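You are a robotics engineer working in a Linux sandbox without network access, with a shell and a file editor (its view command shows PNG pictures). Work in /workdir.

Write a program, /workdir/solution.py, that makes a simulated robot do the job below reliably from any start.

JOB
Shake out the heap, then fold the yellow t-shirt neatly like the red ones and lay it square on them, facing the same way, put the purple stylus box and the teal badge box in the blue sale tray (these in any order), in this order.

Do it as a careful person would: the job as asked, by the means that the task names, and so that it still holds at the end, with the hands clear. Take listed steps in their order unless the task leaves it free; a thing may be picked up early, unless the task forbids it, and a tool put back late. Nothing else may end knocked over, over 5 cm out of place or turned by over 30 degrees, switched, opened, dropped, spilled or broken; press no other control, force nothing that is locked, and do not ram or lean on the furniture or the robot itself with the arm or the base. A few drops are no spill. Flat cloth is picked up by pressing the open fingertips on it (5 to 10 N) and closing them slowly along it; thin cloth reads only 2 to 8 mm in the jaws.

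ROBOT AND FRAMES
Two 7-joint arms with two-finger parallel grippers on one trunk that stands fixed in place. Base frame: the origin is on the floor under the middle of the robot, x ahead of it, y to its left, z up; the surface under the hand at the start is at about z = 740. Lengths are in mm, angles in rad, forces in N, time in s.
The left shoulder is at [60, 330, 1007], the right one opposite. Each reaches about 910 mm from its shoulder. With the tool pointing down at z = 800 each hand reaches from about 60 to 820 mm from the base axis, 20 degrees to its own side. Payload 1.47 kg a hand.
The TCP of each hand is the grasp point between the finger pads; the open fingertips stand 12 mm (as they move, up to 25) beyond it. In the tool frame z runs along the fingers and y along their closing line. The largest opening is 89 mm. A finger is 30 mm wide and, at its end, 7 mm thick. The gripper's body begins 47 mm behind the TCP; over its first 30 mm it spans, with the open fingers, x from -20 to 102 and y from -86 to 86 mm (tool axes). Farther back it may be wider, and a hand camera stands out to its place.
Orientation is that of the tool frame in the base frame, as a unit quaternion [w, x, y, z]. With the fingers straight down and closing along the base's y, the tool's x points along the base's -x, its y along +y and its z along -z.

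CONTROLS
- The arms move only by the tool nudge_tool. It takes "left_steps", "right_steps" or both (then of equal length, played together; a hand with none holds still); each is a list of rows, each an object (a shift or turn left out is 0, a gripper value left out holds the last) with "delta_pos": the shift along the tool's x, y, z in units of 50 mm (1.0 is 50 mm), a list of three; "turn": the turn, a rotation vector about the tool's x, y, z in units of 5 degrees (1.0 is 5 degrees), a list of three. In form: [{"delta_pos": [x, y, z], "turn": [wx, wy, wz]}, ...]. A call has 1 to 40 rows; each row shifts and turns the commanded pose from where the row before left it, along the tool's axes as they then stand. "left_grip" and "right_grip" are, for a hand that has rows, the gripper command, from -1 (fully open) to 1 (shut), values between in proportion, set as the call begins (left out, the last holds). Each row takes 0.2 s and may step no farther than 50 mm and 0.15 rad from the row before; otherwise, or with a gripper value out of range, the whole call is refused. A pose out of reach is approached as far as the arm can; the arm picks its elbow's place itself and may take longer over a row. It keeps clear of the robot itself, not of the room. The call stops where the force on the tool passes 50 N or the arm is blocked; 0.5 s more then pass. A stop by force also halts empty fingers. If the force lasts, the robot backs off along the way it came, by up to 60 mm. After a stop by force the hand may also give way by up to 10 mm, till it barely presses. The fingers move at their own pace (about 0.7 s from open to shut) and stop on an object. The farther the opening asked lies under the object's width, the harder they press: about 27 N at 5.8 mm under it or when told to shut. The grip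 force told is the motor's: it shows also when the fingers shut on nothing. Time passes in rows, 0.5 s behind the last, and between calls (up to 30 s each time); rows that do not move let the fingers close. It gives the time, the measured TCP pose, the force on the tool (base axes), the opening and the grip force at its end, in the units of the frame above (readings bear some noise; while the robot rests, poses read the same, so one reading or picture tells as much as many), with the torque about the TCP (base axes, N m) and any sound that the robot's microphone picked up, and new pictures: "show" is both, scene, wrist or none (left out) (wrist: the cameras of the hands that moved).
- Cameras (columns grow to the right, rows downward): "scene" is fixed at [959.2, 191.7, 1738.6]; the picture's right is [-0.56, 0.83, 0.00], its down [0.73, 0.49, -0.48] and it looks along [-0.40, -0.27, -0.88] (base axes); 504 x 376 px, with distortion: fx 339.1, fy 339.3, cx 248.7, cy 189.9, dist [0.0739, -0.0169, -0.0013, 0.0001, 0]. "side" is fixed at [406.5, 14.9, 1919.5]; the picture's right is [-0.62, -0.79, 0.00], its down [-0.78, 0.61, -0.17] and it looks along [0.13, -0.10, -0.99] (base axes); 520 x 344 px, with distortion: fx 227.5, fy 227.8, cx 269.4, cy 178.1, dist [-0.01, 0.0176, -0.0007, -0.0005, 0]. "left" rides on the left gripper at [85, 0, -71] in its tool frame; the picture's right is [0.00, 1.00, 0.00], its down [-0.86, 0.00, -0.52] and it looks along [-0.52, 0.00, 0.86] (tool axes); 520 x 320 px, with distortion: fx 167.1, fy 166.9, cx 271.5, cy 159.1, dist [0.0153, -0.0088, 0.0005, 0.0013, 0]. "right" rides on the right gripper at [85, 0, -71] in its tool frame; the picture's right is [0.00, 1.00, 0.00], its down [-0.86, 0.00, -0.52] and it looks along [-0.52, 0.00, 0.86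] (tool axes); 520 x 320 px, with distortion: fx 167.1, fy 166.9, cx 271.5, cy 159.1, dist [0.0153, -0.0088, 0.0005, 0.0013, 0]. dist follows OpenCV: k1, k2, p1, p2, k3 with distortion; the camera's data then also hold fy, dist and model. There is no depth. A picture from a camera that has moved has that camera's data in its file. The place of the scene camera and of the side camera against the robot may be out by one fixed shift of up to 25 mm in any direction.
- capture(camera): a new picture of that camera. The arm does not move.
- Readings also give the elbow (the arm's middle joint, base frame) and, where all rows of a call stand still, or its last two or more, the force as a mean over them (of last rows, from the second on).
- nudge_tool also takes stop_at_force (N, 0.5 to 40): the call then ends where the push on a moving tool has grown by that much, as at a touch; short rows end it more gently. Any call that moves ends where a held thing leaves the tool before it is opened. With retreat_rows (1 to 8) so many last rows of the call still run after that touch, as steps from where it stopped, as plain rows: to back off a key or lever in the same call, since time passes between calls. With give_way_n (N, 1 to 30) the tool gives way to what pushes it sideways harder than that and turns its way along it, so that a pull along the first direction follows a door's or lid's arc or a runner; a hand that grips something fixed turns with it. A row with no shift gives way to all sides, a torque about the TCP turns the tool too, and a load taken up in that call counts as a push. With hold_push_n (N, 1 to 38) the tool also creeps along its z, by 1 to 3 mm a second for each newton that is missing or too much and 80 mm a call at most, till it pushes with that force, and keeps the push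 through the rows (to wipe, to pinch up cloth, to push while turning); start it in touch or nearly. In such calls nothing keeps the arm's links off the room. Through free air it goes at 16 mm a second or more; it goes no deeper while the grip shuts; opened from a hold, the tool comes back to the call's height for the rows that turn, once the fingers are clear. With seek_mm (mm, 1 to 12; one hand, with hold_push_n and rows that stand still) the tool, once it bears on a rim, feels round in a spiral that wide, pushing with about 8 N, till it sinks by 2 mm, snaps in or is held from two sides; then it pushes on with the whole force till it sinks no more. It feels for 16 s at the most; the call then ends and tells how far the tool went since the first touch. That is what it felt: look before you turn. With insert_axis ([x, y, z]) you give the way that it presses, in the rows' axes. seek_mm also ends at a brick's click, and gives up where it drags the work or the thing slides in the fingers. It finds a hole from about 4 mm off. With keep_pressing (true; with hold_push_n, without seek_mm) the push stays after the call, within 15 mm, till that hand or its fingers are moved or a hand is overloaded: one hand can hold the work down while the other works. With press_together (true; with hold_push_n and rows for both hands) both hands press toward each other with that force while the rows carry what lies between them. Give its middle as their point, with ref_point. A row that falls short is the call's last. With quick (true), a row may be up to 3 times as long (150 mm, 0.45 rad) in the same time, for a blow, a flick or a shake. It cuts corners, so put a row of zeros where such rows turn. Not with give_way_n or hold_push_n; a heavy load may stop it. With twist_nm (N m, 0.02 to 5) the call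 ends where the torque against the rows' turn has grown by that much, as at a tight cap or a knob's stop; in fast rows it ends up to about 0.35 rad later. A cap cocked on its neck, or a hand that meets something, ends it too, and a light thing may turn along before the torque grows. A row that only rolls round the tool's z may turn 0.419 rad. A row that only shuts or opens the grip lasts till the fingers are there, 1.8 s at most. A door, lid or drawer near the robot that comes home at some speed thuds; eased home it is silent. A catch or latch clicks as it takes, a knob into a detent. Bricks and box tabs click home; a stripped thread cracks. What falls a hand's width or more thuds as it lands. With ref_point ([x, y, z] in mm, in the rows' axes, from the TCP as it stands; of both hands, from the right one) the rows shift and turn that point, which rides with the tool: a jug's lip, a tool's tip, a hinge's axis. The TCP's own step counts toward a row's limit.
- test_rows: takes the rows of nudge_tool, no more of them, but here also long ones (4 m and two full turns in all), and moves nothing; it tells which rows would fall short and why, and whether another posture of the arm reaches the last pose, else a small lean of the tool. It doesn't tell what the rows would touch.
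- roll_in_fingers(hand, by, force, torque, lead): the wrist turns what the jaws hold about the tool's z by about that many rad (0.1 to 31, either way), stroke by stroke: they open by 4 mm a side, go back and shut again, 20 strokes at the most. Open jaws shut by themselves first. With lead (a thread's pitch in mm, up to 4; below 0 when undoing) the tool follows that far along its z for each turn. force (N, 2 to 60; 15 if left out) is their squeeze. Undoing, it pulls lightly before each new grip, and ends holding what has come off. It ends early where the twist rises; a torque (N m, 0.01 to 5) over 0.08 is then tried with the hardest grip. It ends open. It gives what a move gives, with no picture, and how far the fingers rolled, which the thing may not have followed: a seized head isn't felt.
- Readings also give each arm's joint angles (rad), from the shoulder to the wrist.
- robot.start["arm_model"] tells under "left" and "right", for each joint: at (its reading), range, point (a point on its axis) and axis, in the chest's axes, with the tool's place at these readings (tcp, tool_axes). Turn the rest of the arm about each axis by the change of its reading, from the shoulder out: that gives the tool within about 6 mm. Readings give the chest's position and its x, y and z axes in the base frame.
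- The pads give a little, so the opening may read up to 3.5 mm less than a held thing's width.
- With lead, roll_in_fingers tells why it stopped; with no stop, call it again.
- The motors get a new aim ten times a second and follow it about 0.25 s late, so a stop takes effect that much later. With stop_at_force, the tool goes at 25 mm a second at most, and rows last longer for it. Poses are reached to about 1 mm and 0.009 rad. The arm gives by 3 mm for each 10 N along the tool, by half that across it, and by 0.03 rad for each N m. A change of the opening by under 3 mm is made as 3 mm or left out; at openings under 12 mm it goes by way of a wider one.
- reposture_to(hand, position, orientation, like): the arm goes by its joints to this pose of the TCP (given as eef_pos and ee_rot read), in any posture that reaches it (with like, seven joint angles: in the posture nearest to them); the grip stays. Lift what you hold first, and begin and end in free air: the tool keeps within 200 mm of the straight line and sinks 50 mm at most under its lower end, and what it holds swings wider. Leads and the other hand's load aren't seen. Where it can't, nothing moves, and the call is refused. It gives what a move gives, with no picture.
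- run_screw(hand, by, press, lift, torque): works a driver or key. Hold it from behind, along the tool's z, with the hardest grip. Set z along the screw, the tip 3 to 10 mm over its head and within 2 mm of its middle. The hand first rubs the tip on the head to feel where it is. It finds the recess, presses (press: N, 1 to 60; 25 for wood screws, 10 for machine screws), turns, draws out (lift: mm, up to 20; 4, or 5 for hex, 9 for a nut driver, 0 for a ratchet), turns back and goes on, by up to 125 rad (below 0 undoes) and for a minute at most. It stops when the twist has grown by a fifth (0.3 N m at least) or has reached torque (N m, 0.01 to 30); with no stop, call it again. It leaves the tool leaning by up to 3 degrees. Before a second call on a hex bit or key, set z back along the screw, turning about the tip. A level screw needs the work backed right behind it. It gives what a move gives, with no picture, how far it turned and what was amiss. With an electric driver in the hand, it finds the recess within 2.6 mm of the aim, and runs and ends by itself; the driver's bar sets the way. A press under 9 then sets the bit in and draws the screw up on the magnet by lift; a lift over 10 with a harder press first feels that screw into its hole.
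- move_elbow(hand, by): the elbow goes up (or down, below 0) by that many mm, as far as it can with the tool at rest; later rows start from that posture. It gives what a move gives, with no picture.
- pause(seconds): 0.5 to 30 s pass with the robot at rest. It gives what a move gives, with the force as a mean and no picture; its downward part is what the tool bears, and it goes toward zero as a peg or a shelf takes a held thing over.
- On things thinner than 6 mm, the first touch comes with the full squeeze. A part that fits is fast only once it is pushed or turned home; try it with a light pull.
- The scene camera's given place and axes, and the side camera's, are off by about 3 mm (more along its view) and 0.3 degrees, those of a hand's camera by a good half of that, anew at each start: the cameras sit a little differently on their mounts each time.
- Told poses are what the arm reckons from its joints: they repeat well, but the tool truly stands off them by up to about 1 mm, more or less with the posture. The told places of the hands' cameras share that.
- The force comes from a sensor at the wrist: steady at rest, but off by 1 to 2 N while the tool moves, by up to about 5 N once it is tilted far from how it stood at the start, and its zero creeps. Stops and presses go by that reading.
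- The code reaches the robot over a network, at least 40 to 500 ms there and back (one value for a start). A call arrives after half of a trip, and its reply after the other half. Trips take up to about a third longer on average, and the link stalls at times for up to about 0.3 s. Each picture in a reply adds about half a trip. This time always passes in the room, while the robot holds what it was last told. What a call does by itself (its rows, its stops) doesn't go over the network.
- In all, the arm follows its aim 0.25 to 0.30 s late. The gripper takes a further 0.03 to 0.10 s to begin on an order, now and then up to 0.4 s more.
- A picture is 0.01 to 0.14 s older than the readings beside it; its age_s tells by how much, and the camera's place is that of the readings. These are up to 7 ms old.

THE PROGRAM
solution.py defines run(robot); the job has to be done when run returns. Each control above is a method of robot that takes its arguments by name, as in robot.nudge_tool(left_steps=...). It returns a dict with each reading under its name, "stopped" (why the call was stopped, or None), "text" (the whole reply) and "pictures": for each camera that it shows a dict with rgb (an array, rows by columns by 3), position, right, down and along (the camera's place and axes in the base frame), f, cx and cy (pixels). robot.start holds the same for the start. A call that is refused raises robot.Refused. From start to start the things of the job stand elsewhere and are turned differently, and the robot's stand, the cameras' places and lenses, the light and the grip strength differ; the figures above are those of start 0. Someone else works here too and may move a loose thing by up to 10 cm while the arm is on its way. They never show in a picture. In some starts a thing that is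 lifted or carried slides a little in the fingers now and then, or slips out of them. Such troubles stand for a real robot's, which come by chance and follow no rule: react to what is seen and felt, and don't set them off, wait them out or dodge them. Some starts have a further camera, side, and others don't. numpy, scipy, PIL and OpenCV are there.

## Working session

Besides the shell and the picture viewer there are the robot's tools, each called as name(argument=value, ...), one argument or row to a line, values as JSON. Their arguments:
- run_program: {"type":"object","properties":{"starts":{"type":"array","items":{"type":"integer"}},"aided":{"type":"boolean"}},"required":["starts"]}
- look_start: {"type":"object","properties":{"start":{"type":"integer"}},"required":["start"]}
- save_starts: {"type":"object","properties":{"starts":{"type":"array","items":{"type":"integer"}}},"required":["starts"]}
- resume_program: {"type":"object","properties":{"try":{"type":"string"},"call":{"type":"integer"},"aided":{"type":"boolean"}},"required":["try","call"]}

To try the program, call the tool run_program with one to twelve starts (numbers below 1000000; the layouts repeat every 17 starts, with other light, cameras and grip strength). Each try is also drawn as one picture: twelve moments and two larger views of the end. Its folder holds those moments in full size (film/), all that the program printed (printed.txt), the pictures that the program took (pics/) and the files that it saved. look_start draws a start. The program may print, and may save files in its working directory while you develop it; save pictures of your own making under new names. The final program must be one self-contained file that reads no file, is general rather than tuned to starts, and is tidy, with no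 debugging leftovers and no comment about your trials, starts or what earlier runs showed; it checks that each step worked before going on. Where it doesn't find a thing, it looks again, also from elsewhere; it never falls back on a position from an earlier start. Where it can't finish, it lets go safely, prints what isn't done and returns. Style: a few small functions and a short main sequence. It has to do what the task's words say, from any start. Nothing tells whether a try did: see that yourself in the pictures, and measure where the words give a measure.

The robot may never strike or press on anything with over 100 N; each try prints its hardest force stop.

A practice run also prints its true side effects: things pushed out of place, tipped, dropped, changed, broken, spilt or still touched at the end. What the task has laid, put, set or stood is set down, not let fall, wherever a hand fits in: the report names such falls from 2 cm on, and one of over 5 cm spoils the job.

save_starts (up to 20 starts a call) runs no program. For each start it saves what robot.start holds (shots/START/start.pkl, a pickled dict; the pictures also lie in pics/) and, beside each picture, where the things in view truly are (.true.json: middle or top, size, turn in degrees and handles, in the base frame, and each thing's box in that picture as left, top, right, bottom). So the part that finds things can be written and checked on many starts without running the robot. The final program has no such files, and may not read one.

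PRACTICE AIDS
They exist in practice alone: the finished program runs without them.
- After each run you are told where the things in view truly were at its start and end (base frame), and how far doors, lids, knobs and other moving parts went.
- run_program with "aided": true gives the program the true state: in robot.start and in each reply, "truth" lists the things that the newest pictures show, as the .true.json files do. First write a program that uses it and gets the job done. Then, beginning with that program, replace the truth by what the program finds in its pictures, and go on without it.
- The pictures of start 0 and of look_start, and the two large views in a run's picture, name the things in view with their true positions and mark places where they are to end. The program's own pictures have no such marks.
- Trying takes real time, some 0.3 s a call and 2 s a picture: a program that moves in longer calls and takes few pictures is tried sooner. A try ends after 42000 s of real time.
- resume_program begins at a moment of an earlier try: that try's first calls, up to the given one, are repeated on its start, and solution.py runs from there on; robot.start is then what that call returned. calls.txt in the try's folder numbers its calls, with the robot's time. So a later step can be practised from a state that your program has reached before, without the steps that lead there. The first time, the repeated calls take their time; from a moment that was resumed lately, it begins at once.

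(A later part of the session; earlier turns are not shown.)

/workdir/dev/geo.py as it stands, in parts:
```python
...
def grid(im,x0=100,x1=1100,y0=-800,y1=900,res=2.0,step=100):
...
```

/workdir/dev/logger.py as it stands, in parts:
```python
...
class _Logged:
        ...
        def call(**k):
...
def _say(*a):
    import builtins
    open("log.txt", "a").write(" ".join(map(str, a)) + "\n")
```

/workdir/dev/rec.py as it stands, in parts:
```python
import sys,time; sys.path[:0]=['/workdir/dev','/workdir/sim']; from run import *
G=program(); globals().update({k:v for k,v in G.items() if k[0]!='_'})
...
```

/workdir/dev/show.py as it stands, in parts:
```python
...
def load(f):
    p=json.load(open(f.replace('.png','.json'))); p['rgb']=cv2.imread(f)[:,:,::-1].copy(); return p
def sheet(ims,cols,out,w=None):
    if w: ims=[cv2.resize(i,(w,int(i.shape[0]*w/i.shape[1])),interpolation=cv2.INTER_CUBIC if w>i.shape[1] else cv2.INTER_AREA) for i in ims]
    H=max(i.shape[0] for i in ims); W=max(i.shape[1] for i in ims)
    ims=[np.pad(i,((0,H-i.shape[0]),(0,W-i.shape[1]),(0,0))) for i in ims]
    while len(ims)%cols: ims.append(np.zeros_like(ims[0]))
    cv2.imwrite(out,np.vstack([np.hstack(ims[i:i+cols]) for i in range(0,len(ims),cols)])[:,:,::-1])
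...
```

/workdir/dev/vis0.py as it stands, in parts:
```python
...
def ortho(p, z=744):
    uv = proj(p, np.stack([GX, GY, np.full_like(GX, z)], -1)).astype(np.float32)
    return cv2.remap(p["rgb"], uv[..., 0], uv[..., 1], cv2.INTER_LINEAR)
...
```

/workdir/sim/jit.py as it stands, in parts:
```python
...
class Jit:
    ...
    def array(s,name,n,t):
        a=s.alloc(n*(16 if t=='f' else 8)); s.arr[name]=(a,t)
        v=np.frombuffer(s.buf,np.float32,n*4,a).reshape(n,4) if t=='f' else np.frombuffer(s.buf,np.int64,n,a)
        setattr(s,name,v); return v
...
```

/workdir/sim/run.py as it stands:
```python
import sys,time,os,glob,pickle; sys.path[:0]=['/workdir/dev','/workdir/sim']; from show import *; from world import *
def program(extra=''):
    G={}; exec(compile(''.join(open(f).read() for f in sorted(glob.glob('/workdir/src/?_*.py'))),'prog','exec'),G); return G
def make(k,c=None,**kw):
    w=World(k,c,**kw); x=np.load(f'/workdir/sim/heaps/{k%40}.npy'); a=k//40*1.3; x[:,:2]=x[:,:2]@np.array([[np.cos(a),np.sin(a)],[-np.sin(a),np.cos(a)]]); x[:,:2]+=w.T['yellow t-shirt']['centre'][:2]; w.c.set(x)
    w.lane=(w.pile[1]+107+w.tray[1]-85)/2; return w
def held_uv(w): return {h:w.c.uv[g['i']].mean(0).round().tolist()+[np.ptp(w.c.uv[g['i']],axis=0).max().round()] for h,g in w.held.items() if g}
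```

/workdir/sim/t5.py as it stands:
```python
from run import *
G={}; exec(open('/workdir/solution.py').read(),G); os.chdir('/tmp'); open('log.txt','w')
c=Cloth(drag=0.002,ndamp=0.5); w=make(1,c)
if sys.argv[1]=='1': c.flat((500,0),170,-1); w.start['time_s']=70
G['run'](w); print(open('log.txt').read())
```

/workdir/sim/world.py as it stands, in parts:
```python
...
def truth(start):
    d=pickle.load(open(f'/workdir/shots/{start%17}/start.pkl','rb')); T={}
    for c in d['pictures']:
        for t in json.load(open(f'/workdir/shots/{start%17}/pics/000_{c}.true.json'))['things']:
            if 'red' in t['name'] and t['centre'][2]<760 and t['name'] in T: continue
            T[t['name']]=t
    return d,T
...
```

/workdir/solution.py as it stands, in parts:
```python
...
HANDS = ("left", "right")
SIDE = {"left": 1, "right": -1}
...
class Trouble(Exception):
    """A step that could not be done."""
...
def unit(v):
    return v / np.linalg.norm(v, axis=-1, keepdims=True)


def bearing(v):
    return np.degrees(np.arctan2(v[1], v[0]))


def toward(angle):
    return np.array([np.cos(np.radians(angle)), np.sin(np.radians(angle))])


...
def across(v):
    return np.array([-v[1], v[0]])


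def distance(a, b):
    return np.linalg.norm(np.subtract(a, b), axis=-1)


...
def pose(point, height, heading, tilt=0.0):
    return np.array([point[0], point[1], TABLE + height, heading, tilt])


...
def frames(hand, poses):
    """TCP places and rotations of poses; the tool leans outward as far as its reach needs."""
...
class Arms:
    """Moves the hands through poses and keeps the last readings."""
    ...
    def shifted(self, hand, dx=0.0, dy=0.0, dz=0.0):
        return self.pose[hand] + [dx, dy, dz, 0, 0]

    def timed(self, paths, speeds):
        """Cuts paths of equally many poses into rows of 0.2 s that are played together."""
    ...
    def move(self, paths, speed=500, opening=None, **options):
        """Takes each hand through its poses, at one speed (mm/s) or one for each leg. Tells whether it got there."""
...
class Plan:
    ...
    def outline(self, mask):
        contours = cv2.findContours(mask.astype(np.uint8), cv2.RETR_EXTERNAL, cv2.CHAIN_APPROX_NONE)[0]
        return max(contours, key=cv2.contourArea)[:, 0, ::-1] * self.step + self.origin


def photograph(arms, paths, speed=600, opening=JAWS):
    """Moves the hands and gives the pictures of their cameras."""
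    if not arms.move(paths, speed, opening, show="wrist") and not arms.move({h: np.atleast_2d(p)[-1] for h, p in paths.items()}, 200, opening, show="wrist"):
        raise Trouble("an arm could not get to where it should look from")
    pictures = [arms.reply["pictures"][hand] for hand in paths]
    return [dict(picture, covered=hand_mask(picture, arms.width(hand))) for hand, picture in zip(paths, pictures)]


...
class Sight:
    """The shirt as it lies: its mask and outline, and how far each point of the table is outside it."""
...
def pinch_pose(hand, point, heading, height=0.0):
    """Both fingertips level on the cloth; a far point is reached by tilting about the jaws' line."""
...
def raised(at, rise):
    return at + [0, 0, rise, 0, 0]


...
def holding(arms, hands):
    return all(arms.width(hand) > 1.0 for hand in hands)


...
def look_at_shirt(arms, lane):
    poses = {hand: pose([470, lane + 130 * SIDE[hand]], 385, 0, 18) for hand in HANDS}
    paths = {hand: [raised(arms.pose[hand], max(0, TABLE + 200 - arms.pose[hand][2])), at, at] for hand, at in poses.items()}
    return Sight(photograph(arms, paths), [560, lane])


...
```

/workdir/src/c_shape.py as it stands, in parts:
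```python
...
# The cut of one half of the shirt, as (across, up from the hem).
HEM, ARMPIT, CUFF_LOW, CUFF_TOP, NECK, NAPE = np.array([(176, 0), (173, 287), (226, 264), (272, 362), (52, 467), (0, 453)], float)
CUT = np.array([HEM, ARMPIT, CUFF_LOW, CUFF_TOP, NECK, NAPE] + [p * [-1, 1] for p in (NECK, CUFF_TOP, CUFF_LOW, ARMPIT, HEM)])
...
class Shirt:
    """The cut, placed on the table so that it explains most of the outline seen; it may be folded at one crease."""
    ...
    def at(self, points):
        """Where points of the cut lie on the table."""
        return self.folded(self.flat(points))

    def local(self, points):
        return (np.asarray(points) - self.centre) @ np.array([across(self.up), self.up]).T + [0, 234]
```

View /workdir/view/a.png

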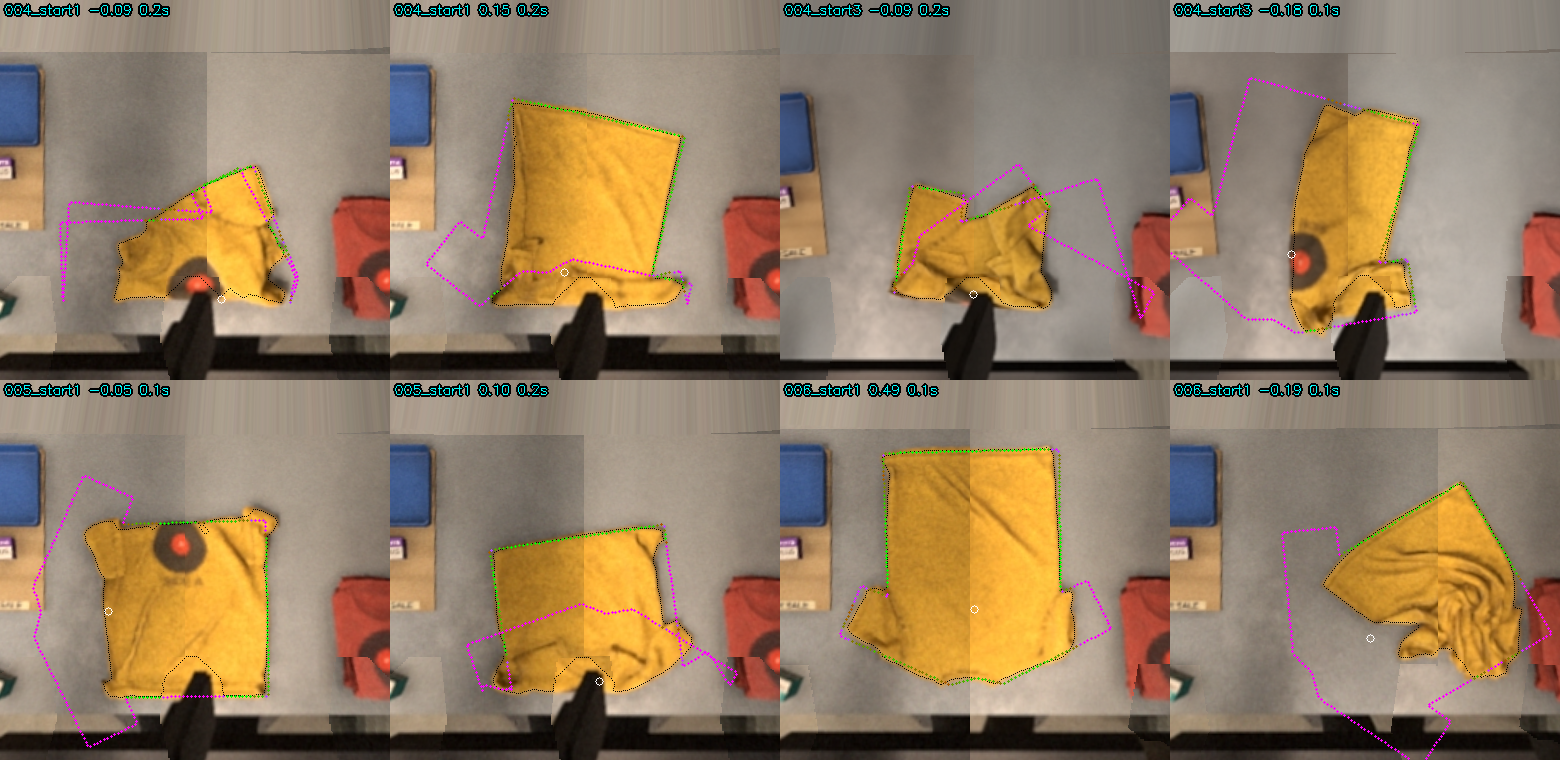

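```bash
cd /workdir; sed -i 's/np.array(\[(176, 0), (173, 287)/np.array([(174, 0), (172, 287)/' src/c_shape.py; cat > dev/x2.py <<'E'


def must(ok):
    if not ok: raise Trouble("move failed")

def pinch(arms, grips, opening=44, press=None):
    above = {hand: [raised(at, 120), raised(at, 50)] for hand, at in grips.items()}
    if press:
        must(arms.move({h: above[h] + [raised(at, 32)] for h, at in grips.items()}, [500, 400, 150], opening))
        arms.move({h: raised(at, -3) for h, at in grips.items()}, 25, stop_at_force=press)
    else:
        must(arms.move({h: above[h] + [raised(at, 8), raised(at, -0.5)] for h, at in grips.items()}, [500, 400, 220, 60], opening))
    arms.move({hand: [arms.pose[hand], arms.shifted(hand, dz=12)] for hand in grips}, 100, 0)
    return holding(arms, grips)

def arc(a, b, h, n=5):
    out = []
    for t in np.linspace(0, 1, n + 1)[1:]:
        p = a + (b - a) * t; p[2] += h * np.sin(np.pi * t) ** 0.8 if t < 1 else 0; out.append(p)
    return out

def fold(arms, picks, end, rise=0.36, **kw):
    grips = {h: pinch_pose(h, a, hd) for h, (a, b, hd) in picks.items()}
    _say("pinched", pinch(arms, grips, **kw))
    must(arms.move({h: arc(arms.pose[h], pose(b, end, *grips[h][3:]), rise * distance(a, b)) for h, (a, b, hd) in picks.items()}, 200))
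    away = {h: unit(b - a) for h, (a, b, hd) in picks.items()}
    must(arms.move({h: [arms.shifted(h, *(18 * d)), arms.shifted(h, *(40 * d), 4), arms.shifted(h, *(45 * d), 80)] for h, d in away.items()}, [45, 100, 300], 36))

def box(s):
    (c, (a, b), t) = cv2.minAreaRect(s.outline.astype(np.float32)); d = toward(t)
    if abs(d[0]) < 0.707: d, a, b = across(d), b, a
    d = d * np.sign(d[0]); _say("box", np.round(c), round(a), round(b), round(bearing(d), 1)); return np.array(c), d, a, b

def probe(robot, arms, paths):
    rows = arms.timed(paths, [500] * len(paths["left"])); call = {}
    for hand, poses in rows.items():
        places, rotations = frames(hand, poses); before = Rotation.concatenate([arms.aim[hand][1], rotations])[:-1].inv()
        call[hand + "_steps"] = [{"delta_pos": (s / 50).round(6).tolist(), "turn": (np.degrees(t) / 5).round(6).tolist()} for s, t in zip(before.apply(np.diff(np.vstack([arms.aim[hand][0], places]), axis=0)), (before * rotations).as_rotvec())]
    try: r = robot.test_rows(**call)
    except robot.Refused as e: return "refused " + str(e)
    return str({k: v for k, v in r.items() if k != "truth"})[:420]

def run(robot):
    robot = _Logged(robot); arms = Arms(robot)
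    lane, xe = 10, 245; px, py = 395, -360
    if hasattr(robot._r, "test_rows"):
      for near, far, yc, un, uf in [(300, 630, 0, 168, 235), (300, 630, -80, 168, 235), (300, 630, -130, 168, 235), (300, 630, -180, 168, 235), (300, 630, 60, -168, -235), (300, 630, 130, -168, -235), (300, 630, 180, -168, -235),
                                  (370, 720, 0, 235, 168), (370, 720, 0, -235, -168), (330, 660, 0, 0, 0), (360, 560, 0, 0, 0)]:
        nh, fh = ("left", "right") if un >= 0 else ("right", "left"); e = lambda u: np.sign(u) * (220 - abs(u))
        mk = lambda x, u: [pose([x, yc - u], 120, 0), pose([x, yc - u], 0, 0), pose([x, yc - np.sign(u) * 104], 0.72 * max(abs(u) - 104, 0), 0), pose([x, yc - e(u)], 10, 0)]
        _say("probe", near, far, yc, un, uf, probe(robot, arms, {nh: mk(near, un), fh: mk(far, uf)}))
    look_at_shirt(arms, lane); own = np.array(robot.truth["yellow t-shirt"]["own_corners"])[:2, :2]
    a, b = own[np.argsort(-own[:, 1])]; d = unit(a - b); n = across(d)
    grips = {"left": pinch_pose("left", a - 19 * d + 5 * n, bearing(d)), "right": pinch_pose("right", b + 19 * d + 5 * n, bearing(-d))}
    _say("pinched", pinch(arms, grips)); span = 322
    both = lambda x, z, y=0: {h: pose([x, lane + y + SIDE[h] * span / 2], z, 90 * SIDE[h]) for h in HANDS}
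    through = lambda S, v, **k: must(arms.move({h: [s[h] for s in S] for h in HANDS}, v, **k))
    X = xe + 30; top = both(X + 510, 510); down = [both(X + 440, 430), both(X + 150, 200)]
    through([both(700, 250), top, top] + down, [400, 400, 400, 280, 280], show="wrist")
    shake = [both(650, 480), both(680, 580), both(680, 450), both(700, 590), both(720, 450), both(740, 560), top, top, top]; vs = [500, 500, 700, 700, 700, 700, 300, 300, 300]
    through(shake + down, vs + [280, 280], show="wrist")
    through(shake + [both(X + 450, 440, 45), both(X + 340, 345, -45), both(X + 150, 200)], vs + [280, 280, 280], show="wrist")
    through(shake + down, vs + [500, 400], show="wrist")
    through(shake[:2] + [both(X + 510, 530), both(X + 510, 530), both(X + 400, 520), both(X + 490, 470), both(X + 440, 430), both(X + 150, 200)], [500, 500, 400, 400, 700, 500, 280, 280], show="wrist")
    span = 316
    through([both(X + 20, 50), both(X, 8), both(X, 1)], [250, 150, 50])
    arms.move({h: [arms.pose[h], arms.pose[h], arms.shifted(h, dz=80)] for h in HANDS}, [100, 100, 300], 44)
    s = look_at_shirt(arms, lane); sh = Shirt(s); _say("shirt", sh.centre, sh.angle, sh.score)
    F = 110
    for near, far in (("left", "right"), ("right", "left")):
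        k = SIDE[far]; L = sh.local(s.outline); L = L[(L[:, 1] > 300) & (L[:, 1] < 400)]; u, v = L[(k * L[:, 0]).argmax()]; u = min(abs(u) - 14, 245); v = min(v, 345); _say("sleeve", u, v)
        hd = sh.angle if sh.angle < 180 else sh.angle - 360
        fold(arms, {far: (sh.at([k * u, v]), sh.at([k * (2 * F - u + 4), v]), hd), near: (sh.at([k * 168, 22]), sh.at([k * (2 * F - 161), 22]), hd)}, 9)
        must(arms.move({h: pose([450, lane + 200 * SIDE[h]], 200, 0) for h in HANDS}))
        look_at_shirt(arms, lane)
    c, d, a, b = box(look_at_shirt(arms, lane)); n = across(d)
    fold(arms, {h: (c - d * (a / 2 - 6) + n * SIDE[h] * 78, c + d * (a / 2 - 38) + n * SIDE[h] * 78, bearing(n * SIDE[h])) for h in HANDS}, 18, 0.4, opening=50)
    c, d, a, b = box(look_at_shirt(arms, lane)); n = across(d); e = c - d * (a / 2 - 10)
    arms.move({"left": pose([450, 330], 285, 0)})
    _say("pinched", pinch(arms, {"right": pose(e, 0, bearing(n))}, 60, 5))
    must(arms.move({"right": [pose(e + 50 * d, 120, bearing(n)), pose(e + 140 * d, 255, bearing(n)), pose(e + 140 * d, 305, bearing(n)), pose([px + 110, py], 305, -90)] + [pose([px + 110, py], 305, -90)] * 3}, 250, show="both"))
    must(arms.move({"right": [pose([px + x, py], z, -90) for x, z in ((110, 275), (20, 205), (-60, 120), (-100, 58))]}, 160, show="scene"))
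    arms.move({"right": [arms.pose["right"], arms.pose["right"], arms.shifted("right", dz=80)]}, [100, 100, 300], 56)
    box(Sight(photograph(arms, {"right": [arms.shifted("right", dz=60), pose([px - 20, py], 250, 0, 25)]}), [px, py], 400, 55))
E
cat src/?_*.py dev/logger.py dev/x2.py > solution.py; cd sim; export OMP_NUM_THREADS=1 OPENBLAS_NUM_THREADS=1; sed -i 's/c=Cloth(drag=0.002,ndamp=0.5); w=make(1,c)/c=Cloth(kb=0.015,drag=0.002,ndamp=0.5); w=make(1,c)/' t5.py; python3 t5.py 1 2>&1 | cut -c1-170 | grep -v own_c | tail -70
```

```text
1 12:45 unwind<__init__ rows=0 t=4 real=0 L[450,330,1050] F[0,0,0] w89.0 R[436,-155,1014] F[0,0,0] w89.0
2 12:45 unwind<__init__ rows=0 t=8 real=0 L[450,330,1050] F[0,0,0] w89.0 R[450,-330,1050] F[0,0,0] w89.0
3 12:45 photograph<look_at_shirt rows=4 t=9.6 real=0 L[462,140,1149] F[0,0,0] w89.0 R[462,-120,1149] F[0,0,0] w89.0
4 12:45 pinch rows=9 t=12.2 real=0 L[747,121,767] F[0,0,0] w44.0 R[694,-193,764] F[0,0,0] w44.0
5 12:45 pinch rows=2 t=14.1 real=3 L[747,121,779] F[0,-3,0] w3.6 R[694,-193,776] F[0,1,0] w3.3
pinched True
6 12:45  rows=18 t=18.5 real=7 L[425,171,965] F[0,-6,0] w3.6 R[425,-151,965] F[0,3,0] w3.3
7 12:46  rows=23 t=23.9 real=9 L[425,171,965] F[0,-6,0] w3.6 R[425,-151,965] F[0,3,0] w3.3
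8 12:46  rows=24 t=29.5 real=9 L[425,171,965] F[0,-6,0] w3.6 R[425,-151,965] F[0,3,0] w3.3
9 12:46  rows=21 t=34.5 real=8 L[425,171,965] F[0,-6,0] w3.6 R[425,-151,965] F[0,3,0] w3.3
10 12:46  rows=19 t=39.1 real=7 L[425,171,965] F[0,-6,0] w3.6 R[425,-151,965] F[0,3,0] w3.3
11 12:46  rows=7 t=41.3 real=4 L[275,168,766] F[0,-4,0] w3.6 R[275,-148,766] F[0,2,0] w3.3
12 12:46  rows=4 t=43.7 real=2 L[275,168,846] F[0,0,0] w44.0 R[275,-148,846] F[0,0,0] w44.0
13 12:46 photograph<look_at_shirt rows=7 t=45.9 real=0 L[462,140,1149] F[0,0,0] w89.0 R[462,-120,1149] F[0,0,0] w89.0
shirt [471.02680258  16.62295104] 0.8869369815117792 0.808148886329488
sleeve 245 345
14 12:46 pinch<fold rows=8 t=48.3 real=0 L[262,-155,764] F[0,0,0] w44.0 R[586,-227,764] F[0,0,0] w44.0
15 12:46 pinch<fold rows=2 t=50.2 real=3 L[262,-155,776] F[0,0,0] w4.3 R[586,-227,776] F[0,0,0] w4.3
pinched True
16 12:46 fold rows=12 t=53.4 real=5 L[260,-46,774] F[0,0,0] w4.3 R[582,39,774] F[0,0,0] w4.3
17 12:46 fold rows=6 t=55.4 real=3 L[259,-1,854] F[0,0,0] w36.0 R[581,84,854] F[0,0,0] w36.0
18 12:46  rows=4 t=57.0 real=1 L[450,210,965] F[0,0,0] w36.0 R[450,-190,965] F[0,0,0] w36.0
19 12:46 photograph<look_at_shirt rows=4 t=59.4 real=0 L[462,140,1149] F[0,0,0] w89.0 R[462,-120,1149] F[0,0,0] w89.0
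sleeve 245 345
20 12:46 pinch<fold rows=8 t=61.7 real=0 L[578,263,764] F[0,0,0] w44.0 R[256,181,764] F[0,0,0] w44.0
21 12:46 pinch<fold rows=2 t=63.7 real=3 L[578,263,776] F[0,0,0] w3.6 R[256,181,776] F[0,0,0] w3.3
pinched True
22 12:46 fold rows=12 t=66.9 real=5 L[582,-3,774] F[0,0,0] w3.6 R[258,72,774] F[0,0,0] w3.3
23 12:46 fold rows=6 t=68.9 real=3 L[583,-48,854] F[0,0,0] w36.0 R[259,27,854] F[0,0,0] w36.0
24 12:46  rows=4 t=70.5 real=0 L[450,210,965] F[0,0,0] w36.0 R[450,-190,965] F[0,0,0] w36.0
25 12:46 photograph<look_at_shirt rows=4 t=72.8 real=0 L[462,140,1149] F[0,0,0] w89.0 R[462,-120,1149] F[0,0,0] w89.0
26 12:46 photograph<look_at_shirt rows=3 t=74.2 real=0 L[462,140,1149] F[0,0,0] w89.0 R[462,-120,1149] F[0,0,0] w89.0
box [459.  17.] 462 358 2.4
27 12:46 pinch<fold rows=8 t=76.6 real=0 L[232,86,764] F[0,0,0] w50.0 R[238,-70,764] F[0,0,0] w50.0
28 12:46 pinch<fold rows=2 t=78.6 real=3 L[232,86,776] F[0,0,0] w3.6 R[238,-70,776] F[0,0,0] w4.0
pinched True
29 12:47 fold rows=17 t=82.8 real=7 L[649,103,783] F[0,0,0] w3.6 R[656,-52,783] F[0,0,0] w4.0
30 12:47 fold rows=6 t=84.7 real=3 L[694,105,863] F[0,0,0] w36.0 R[699,-51,863] F[0,0,0] w36.0
31 12:47 photograph<look_at_shirt rows=7 t=86.9 real=0 L[462,140,1149] F[0,0,0] w89.0 R[462,-120,1149] F[0,0,0] w89.0
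box [583.  21.] 246 367 2.6
32 12:47  rows=3 t=88.3 real=0 L[450,330,1050] F[0,0,0] w89.0
33 12:47 pinch rows=7 t=90.5 real=0 R[470,16,797] F[0,0,0] w60.0
34 12:47 pinch rows=7 t=92.7 real=0 R[470,16,762] F[0,0,0] w60.0
35 12:47 pinch rows=2 t=94.7 real=4 R[470,16,774] F[0,0,0] w6.8
pinched True
36 12:47  rows=20 t=99.5 real=9 R[505,-360,1070] F[0,0,-1] w6.8
37 12:47  rows=12 t=102.6 real=6 R[295,-360,823] F[0,0,0] w6.8
38 12:47  rows=4 t=105.0 real=5 R[295,-360,903] F[0,0,0] w56.0
39 12:47 photograph rows=6 t=107.0 real=4 R[364,-360,1013] F[0,0,0] w89.0
box [ 341. -419.] 214 283 40.8
```

resume_program(
  try="004_start1",
  call=28,
  aided=true,
)

```text
start 1: the program ran to its end; ended at 191 s after 50 calls; force stops 0; side effects: none; picture: runs/007_start1/film.png
truly, at the start (base frame, mm): yellow t-shirt middle [751.0, -399.0, 775.0], its own corners (two of the hem, then the upper outer ends) [[671.0, -405.0, 742.0], [744.0, -377.0, 741.0], [780.0, -494.0, 741.0], [682.0, -334.0, 743.0]], the middle of its top edge [850.0, -439.0, 742.0], 17% lying open; purple stylus box middle [565.0, 405.0, 761.0], turned -87.0 degrees; sale tray top [685.0, 405.0, 753.0], turned -90.0 degrees; teal badge box middle [307.0, 415.0, 754.0], turned 68.0 degrees; folded red t-shirt middle [395.0, -360.0, 771.0], turned -88.0 degrees; folded red t-shirt middle [405.0, -367.0, 750.0], turned -91.0 degrees
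truly, at the end (base frame, mm): yellow t-shirt middle [395.0, -365.0, 803.0], its own corners (two of the hem, then the upper outer ends) [[408.0, -409.0, 783.0], [379.0, -331.0, 783.0], [540.0, -312.0, 756.0], [455.0, -393.0, 782.0]], the middle of its top edge [475.0, -315.0, 783.0], 25% lying open; purple stylus box middle [565.0, 405.0, 761.0], turned -87.0 degrees; sale tray top [685.0, 405.0, 753.0], turned -90.0 degrees; teal badge box middle [307.0, 415.0, 754.0], turned 68.0 degrees; folded red t-shirt middle [395.0, -360.0, 771.0], turned -88.0 degrees; folded red t-shirt middle [405.0, -367.0, 750.0], turned -91.0 degrees; sale board middle [605.0, 405.0, 744.0], turned -90.0 degrees; blue sale tray middle [685.0, 405.0, 763.0], turned -90.0 degrees
```

```bash
cd /workdir; cat > dev/lg.sh <<'E'
#!/bin/bash
# compact log: drop repeated truth lines, shorten the rest
python3 - "$@" <<'P'
import sys,re
for d in sys.argv[1:]:
    print('==',d); last=None
    for l in open(d+'/log.txt'):
        l=l.rstrip()
        if l.startswith('      {'):
            t=eval(l); k=(str(t.get('own_corners')).replace(' ',''),str(t.get('neck')).replace(' ',''),t.get('lies_open'),t.get('top_z'))
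            if k!=last and not __import__('os').environ.get('Q'): print('       ',*k)
            last=k
        else: print(l.replace('<_run_code','').replace('<_run_module_as_main','').replace('_run_code','')[:int(__import__('os').environ.get('W',200))])
P
E
chmod +x dev/lg.sh; W=420 dev/lg.sh runs/007*
```

```text
== runs/007_start1
1 12:48 unwind<__init__ rows=0 t=77.8 real=4 L[450,330,1050] F[0,0,0] w57.9 R[451,-151,1150] F[2,1,0] w58.2
        [[706,169,746],[637,-175,742],[345,-181,760],[397,128,769]] [354,101,751] 0.69 786
2 12:48 unwind<__init__ rows=0 t=80.0 real=6 L[450,330,1050] F[0,0,0] w57.9 R[450,-330,1050] F[0,0,0] w58.2
probe 300 630 0 168 235 {'stopped': None, 'text': 'every row is in reach', 'every row is in reach': '', 'pictures': {}}
probe 300 630 -80 168 235 {'stopped': None, 'text': 'every row is in reach', 'every row is in reach': '', 'pictures': {}}
probe 300 630 -130 168 235 {'stopped': None, 'text': 'every row is in reach', 'every row is in reach': '', 'pictures': {}}
probe 300 630 -180 168 235 {'stopped': None, 'text': 'every row is in reach', 'every row is in reach': '', 'pictures': {}}
probe 300 630 60 -168 -235 {'stopped': None, 'text': 'every row is in reach', 'every row is in reach': '', 'pictures': {}}
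probe 300 630 130 -168 -235 {'stopped': None, 'text': 'every row is in reach', 'every row is in reach': '', 'pictures': {}}
probe 300 630 180 -168 -235 {'stopped': None, 'text': 'every row is in reach', 'every row is in reach': '', 'pictures': {}}
probe 370 720 0 235 168 {'stopped': None, 'text': 'left hand would fall short: row 6 (row 6: the arm would meet the other arm; short by 26.0 mm and 0.0 rad; another posture of the arm reaches the last pose)', 'left hand would fall short': 'row 6 (row 6: the arm would meet the other arm; short by 26.0 mm and 0.0 rad; another posture of the arm reaches the last pose)', 'pictures': {}}
probe 370 720 0 -235 -168 {'stopped': None, 'text': 'every row is in reach', 'every row is in reach': '', 'pictures': {}}
probe 330 660 0 0 0 {'stopped': None, 'text': 'every row is in reach', 'every row is in reach': '', 'pictures': {}}
probe 360 560 0 0 0 {'stopped': None, 'text': 'every row is in reach', 'every row is in reach': '', 'pictures': {}}
14 12:48 photograph<look_at_shirt rows=4 t=83.7 real=7 L[462,140,1148] F[0,0,-1] w89.0 R[462,-122,1148] F[2,0,0] w89.0
15 12:49 pinch rows=8 t=86.2 real=14 L[698,154,766] F[0,0,3] w43.5 R[636,-157,766] F[0,0,4] w43.5
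        [[703,170,742],[637,-176,744],[345,-181,760],[397,128,769]] [354,101,751] 0.69 786
16 12:49 pinch rows=2 t=88.9 real=57 L[697,153,776] F[0,0,0] w2.6 R[635,-156,776] F[0,0,0] w2.6
        [[700,168,753],[632,-166,759],[364,-182,759],[410,126,768]] [368,100,751] 0.68 782
pinched True
17 12:51  rows=18 t=93.2 real=92 L[424,171,965] F[0,0,0] w2.6 R[424,-152,965] F[0,0,0] w1.9
        [[425,186,940],[424,-162,947],[653,-189,741],[595,140,741]] [754,32,742] 0.6 960
18 12:53  rows=23 t=98.8 real=110 L[425,171,965] F[0,0,0] w2.6 R[425,-152,964] F[0,0,0] w1.9
        [[425,186,939],[425,-162,947],[689,-192,747],[619,168,741]] [754,19,742] 0.62 959
19 12:55  rows=24 t=104.5 real=119 L[424,172,965] F[0,0,0] w2.6 R[425,-152,964] F[0,0,0] w1.9
        [[425,186,939],[425,-162,947],[663,-149,744],[633,232,745]] [750,2,742] 0.63 959
20 12:56  rows=21 t=109.7 real=99 L[424,172,965] F[0,0,0] w2.6 R[425,-152,965] F[0,0,0] w1.9
        [[425,186,938],[425,-162,947],[687,-218,742],[624,179,745]] [753,19,742] 0.64 960
21 12:58  rows=19 t=114.6 real=94 L[425,172,965] F[0,0,0] w2.6 R[425,-153,965] F[0,0,0] w1.9
        [[425,186,937],[425,-162,947],[700,-177,772],[633,186,741]] [629,16,742] 0.54 960
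22 12:59  rows=7 t=116.7 real=42 L[275,168,767] F[0,1,5] w2.6 R[275,-149,768] F[0,0,7] w1.9
        [[275,182,741],[275,-159,751],[654,-179,771],[612,189,741]] [598,10,742] 0.75 779
23 13:00  rows=4 t=119.5 real=66 L[274,169,846] F[0,0,0] w44.5 R[275,-149,846] F[0,0,0] w44.5
        [[279,178,760],[271,-159,753],[655,-179,770],[612,189,741]] [598,10,742] 0.78 779
24 13:00 photograph<look_at_shirt rows=7 t=122.4 real=26 L[462,140,1148] F[0,0,0] w89.0 R[462,-120,1148] F[2,1,0] w89.0
        [[280,180,758],[271,-159,753],[655,-179,770],[612,189,741]] [598,10,742] 0.78 779
shirt [491.12677801   2.93071993] -0.2081331491949891 0.0797916296577802
sleeve 188.44670564068824 345
25 13:01 pinch<fold rows=8 t=125.0 real=20 L[278,-165,766] F[0,0,6] w44.8 R[603,-186,768] F[-1,1,8] w45.1
        [[279,179,759],[280,-151,756],[651,-173,771],[612,189,741]] [598,10,742] 0.78 779
26 13:01 pinch<fold rows=2 t=126.4 real=42 L[278,-163,774] F[0,0,0] w2.9 R[601,-187,775] F[0,0,0] w4.5
        [[262,149,765],[285,-162,767],[647,-174,774],[608,188,741]] [598,2,742] 0.78 779
pinched True
27 13:03 fold rows=7 t=128.5 real=72 L[279,-54,773] F[0,0,0] w2.9 R[601,-33,774] F[0,0,3] w3.8
        [[263,155,765],[286,-53,765],[648,-31,773],[608,188,741]] [598,8,742] 0.62 782
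28 13:04 fold rows=6 t=131.2 real=69 L[279,-10,852] F[0,0,0] w35.5 R[602,11,852] F[0,0,0] w35.8
        [[257,158,764],[283,-31,753],[648,0,776],[602,195,741]] [596,24,742] 0.62 787
29 13:04  rows=3 t=133.3 real=7 L[449,210,964] F[0,0,0] w35.5 R[450,-191,965] F[0,0,0] w36.5
30 13:04 photograph<look_at_shirt rows=4 t=135.4 real=8 L[462,138,1148] F[1,0,0] w89.0 R[462,-120,1148] F[1,0,0] w89.0
sleeve 193.412550385432 328.12039600105055
31 13:04 pinch<fold rows=8 t=137.9 real=22 L[587,196,768] F[0,-1,9] w44.8 R[276,173,767] F[0,-1,7] w44.2
        [[261,156,753],[283,-31,753],[648,1,777],[604,197,741]] [596,24,742] 0.63 787
32 13:07 pinch<fold rows=2 t=144.6 real=192 L[585,198,777] F[0,0,0] w5.1 R[278,171,776] F[0,0,1] w1.9
        [[263,171,761],[279,-10,753],[643,5,778],[601,208,750]] [593,34,742] 0.62 788
pinched True
33 13:09 fold rows=7 t=146.7 real=61 L[586,34,775] F[0,0,3] w5.1 R[278,62,774] F[0,0,1] w1.9
        [[263,62,759],[279,-10,753],[646,-1,777],[603,42,749]] [596,25,741] 0.46 794
34 13:09 fold rows=6 t=149.4 real=51 L[585,-11,852] F[0,0,0] w36.5 R[279,16,854] F[0,0,0] w35.8
        [[259,64,748],[279,-11,754],[642,-14,775],[600,18,766]] [594,16,742] 0.48 793
35 13:09  rows=3 t=151.5 real=5 L[450,209,964] F[0,0,0] w36.5 R[450,-191,965] F[0,0,0] w35.8
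36 13:10 photograph<look_at_shirt rows=4 t=154.2 real=8 L[463,140,1148] F[1,0,0] w89.0 R[463,-120,1147] F[2,1,0] w89.0
37 13:10 photograph<look_at_shirt rows=3 t=156.5 real=7 L[462,139,1148] F[1,0,-1] w89.0 R[462,-120,1148] F[2,1,0] w89.0
box [449.   7.] 423 211 -3.8
38 13:10 pinch<fold rows=8 t=158.9 real=15 L[250,99,766] F[1,1,7] w50.9 R[238,-58,766] F[0,-1,6] w49.9
        [[259,64,749],[279,-7,753],[642,-14,775],[600,18,766]] [594,16,742] 0.48 793
39 13:10 pinch<fold rows=2 t=160.6 real=34 L[249,99,776] F[0,0,0] w2.9 R[238,-59,777] F[0,0,0] w1.6
        [[245,68,757],[256,-7,753],[619,-9,775],[576,24,766]] [572,23,742] 0.47 793
pinched True
40 13:12 fold rows=16 t=164.6 real=115 L[628,74,783] F[0,-1,2] w2.9 R[617,-83,782] F[0,0,1] w1.6
        [[629,44,764],[594,-48,754],[638,-10,769],[597,26,762]] [584,21,742] 0.24 789
41 13:14 fold rows=6 t=166.5 real=82 L[673,71,862] F[0,0,0] w35.8 R[662,-85,862] F[0,0,0] w35.5
        [[627,47,759],[603,-49,758],[639,1,772],[593,25,763]] [582,20,742] 0.25 784
42 13:14 photograph<look_at_shirt rows=7 t=169.4 real=33 L[462,139,1148] F[1,0,-1] w88.3 R[464,-121,1148] F[2,1,0] w89.0
        [[627,47,759],[603,-49,758],[639,2,772],[593,25,763]] [582,20,742] 0.25 784
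box [548.   3.] 212 222 -0.0
43 13:15  rows=3 t=171.7 real=10 L[451,328,1051] F[0,0,0] w88.3
44 13:15 pinch rows=7 t=173.8 real=9 R[452,2,796] F[0,0,0] w60.2
45 13:16 pinch rows=7 t=176.3 real=59 R[453,3,766] F[0,0,2] w60.2 STOP stopped in row 7 (right hand): the force on the tool changed by as much as was asked; the commanded pose now lies on the row's line, as far along as the tool got
        [[627,48,760],[603,-48,758],[639,2,772],[593,25,763]] [582,20,742] 0.25 786
46 13:17 pinch rows=2 t=178.0 real=57 R[452,2,777] F[0,0,0] w5.8
        [[603,50,762],[578,-47,759],[616,2,772],[569,26,764]] [559,21,742] 0.24 786
pinched True
47 13:19  rows=20 t=182.7 real=161 R[507,-359,1071] F[0,0,0] w5.1
        [[448,-413,851],[425,-344,862],[531,-297,777],[479,-391,877]] [463,-337,808] 0.11 1069
48 13:22  rows=12 t=186.7 real=144 R[295,-360,826] F[1,0,2] w5.1
        [[407,-409,784],[379,-331,784],[540,-319,766],[455,-393,783]] [475,-315,783] 0.24 844
49 13:23  rows=4 t=188.6 real=69 R[295,-360,906] F[0,0,0] w56.0
        [[408,-409,783],[379,-331,783],[540,-312,756],[455,-393,782]] [475,-315,783] 0.25 838
50 13:23 photograph rows=6 t=191.3 real=14 R[365,-359,1015] F[2,1,-1] w89.0
box [ 404. -362.] 286 192 -0.0
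```

```bash
cd /workdir; ls runs/007_start1/pics | grep png | tr '\n' ' '; python3 - <<'E'
import sys; sys.path.insert(0,'/workdir/dev'); from show import *
ims=[]
for f in sorted(glob.glob('/workdir/runs/007_start1/pics/*_left.png')):
    p=load(f)
    if not os.path.exists(f.replace('left','right')): continue
    q=load(f.replace('left','right')); k=dict(x0=220,x1=820,y0=-320,y1=320,res=1.5)
    a,b=ortho(p,z=744,**k),ortho(q,z=744,**k); n=a.shape[1]//2; a[:,n:]=b[:,n:]
    ims.append(lab(grid(a,**k),'      '+f[-13:-9]))
sheet(ims[2:],4,'/workdir/view/a.png')
E
```

```text
040_left.png 040_right.png 040_scene.png 055_left.png 055_right.png 059_left.png 059_right.png 060_left.png 060_right.png 062_left.png 062_right.png 064_left.png 064_right.png 065_left.png 065_right.png 069_left.png 069_right.png 077_left.png 077_right.png 084_left.png 084_right.png 086_left.png 086_right.png 092_left.png 092_right.png 098_right.png 098_scene.png 099_scene.png 101_right.png 
```

View /workdir/view/a.png

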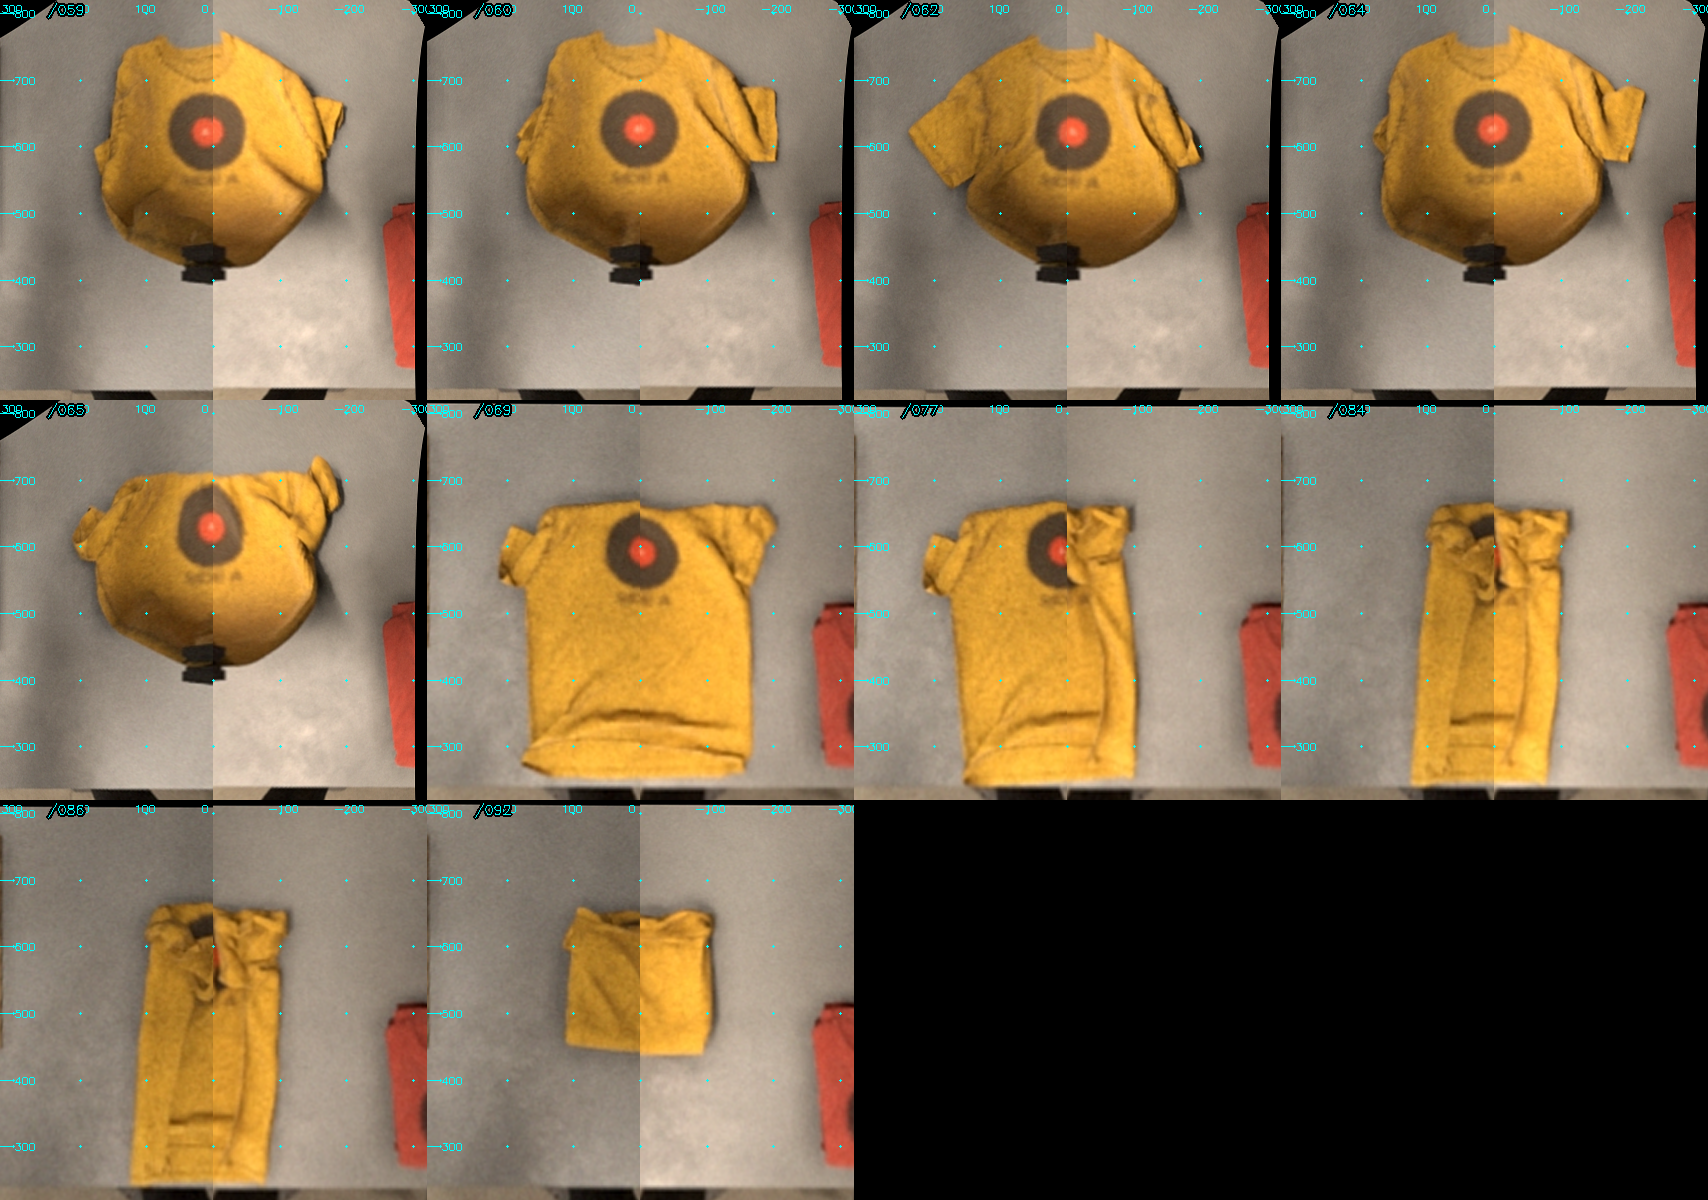

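View /workdir/runs/007_start1/film.png

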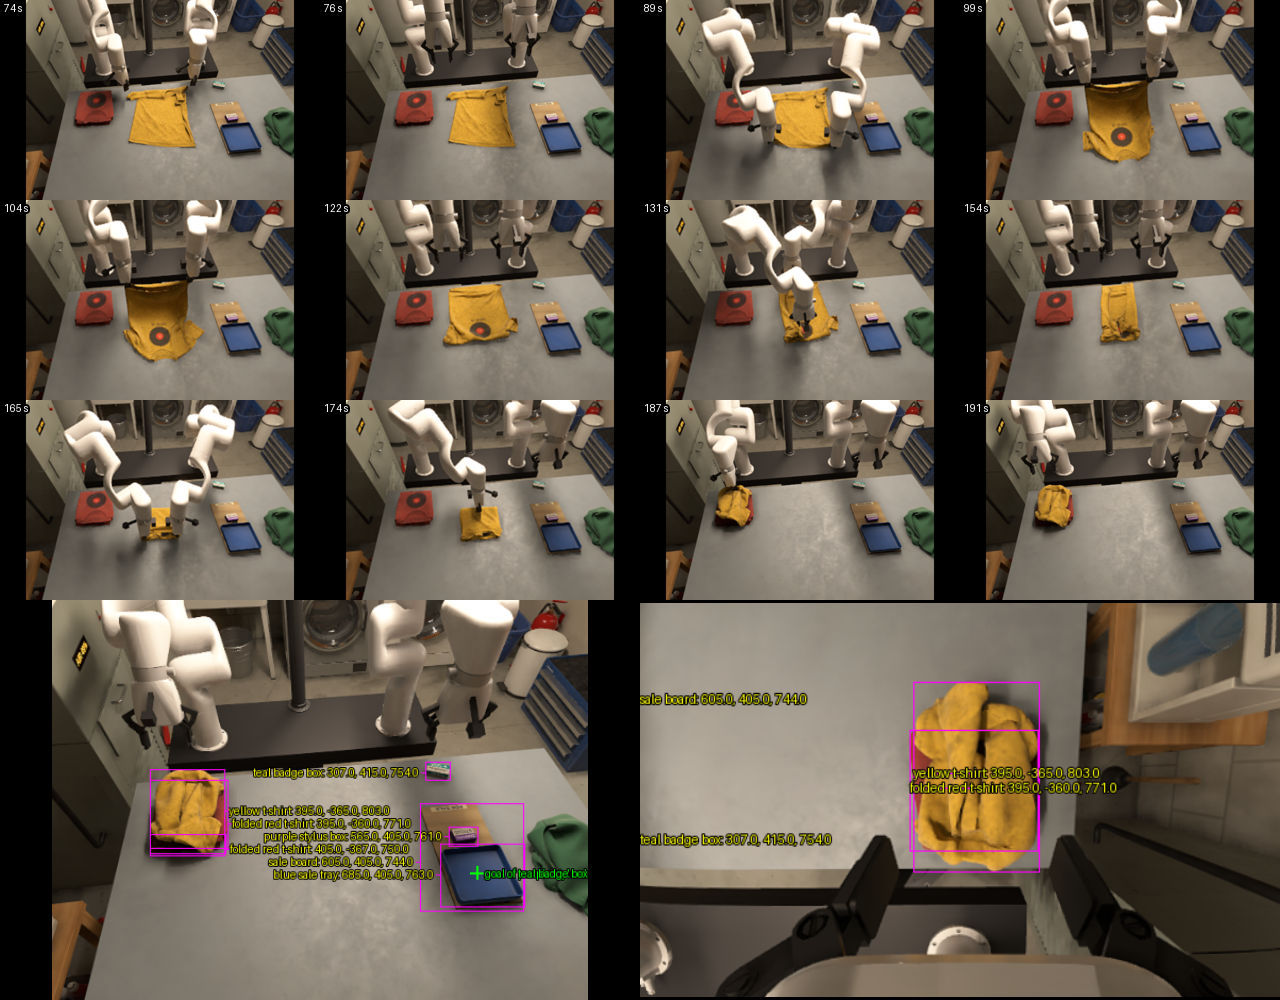

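```bash
cd /workdir; python3 - <<'E'
import sys; sys.path.insert(0,'/workdir/dev'); from show import *
R='/workdir/runs/007_start1/pics/'
up=lambda f,a,b,c,d,k:cv2.resize(cv2.imread(R+f)[a:b,c:d,::-1],None,fx=k,fy=k,interpolation=cv2.INTER_CUBIC)
ims=[up('098_scene.png',70,250,40,220,3),up('099_scene.png',90,270,30,210,3),ortho(load(R+'101_right.png'),z=800,x0=230,x1=590,y0=-540,y1=-180,res=360/540)]
for n in('060','062','064'):
    k=dict(x0=480,x1=820,y0=-260,y1=260,res=520/540); a,b=ortho(load(R+n+'_left.png'),z=744,**k),ortho(load(R+n+'_right.png'),z=744,**k); m=a.shape[1]//2; a[:,m:]=b[:,m:]; ims.append(a)
sheet(ims,3,'/workdir/view/a.png')
E
```

```text
(no output)
```

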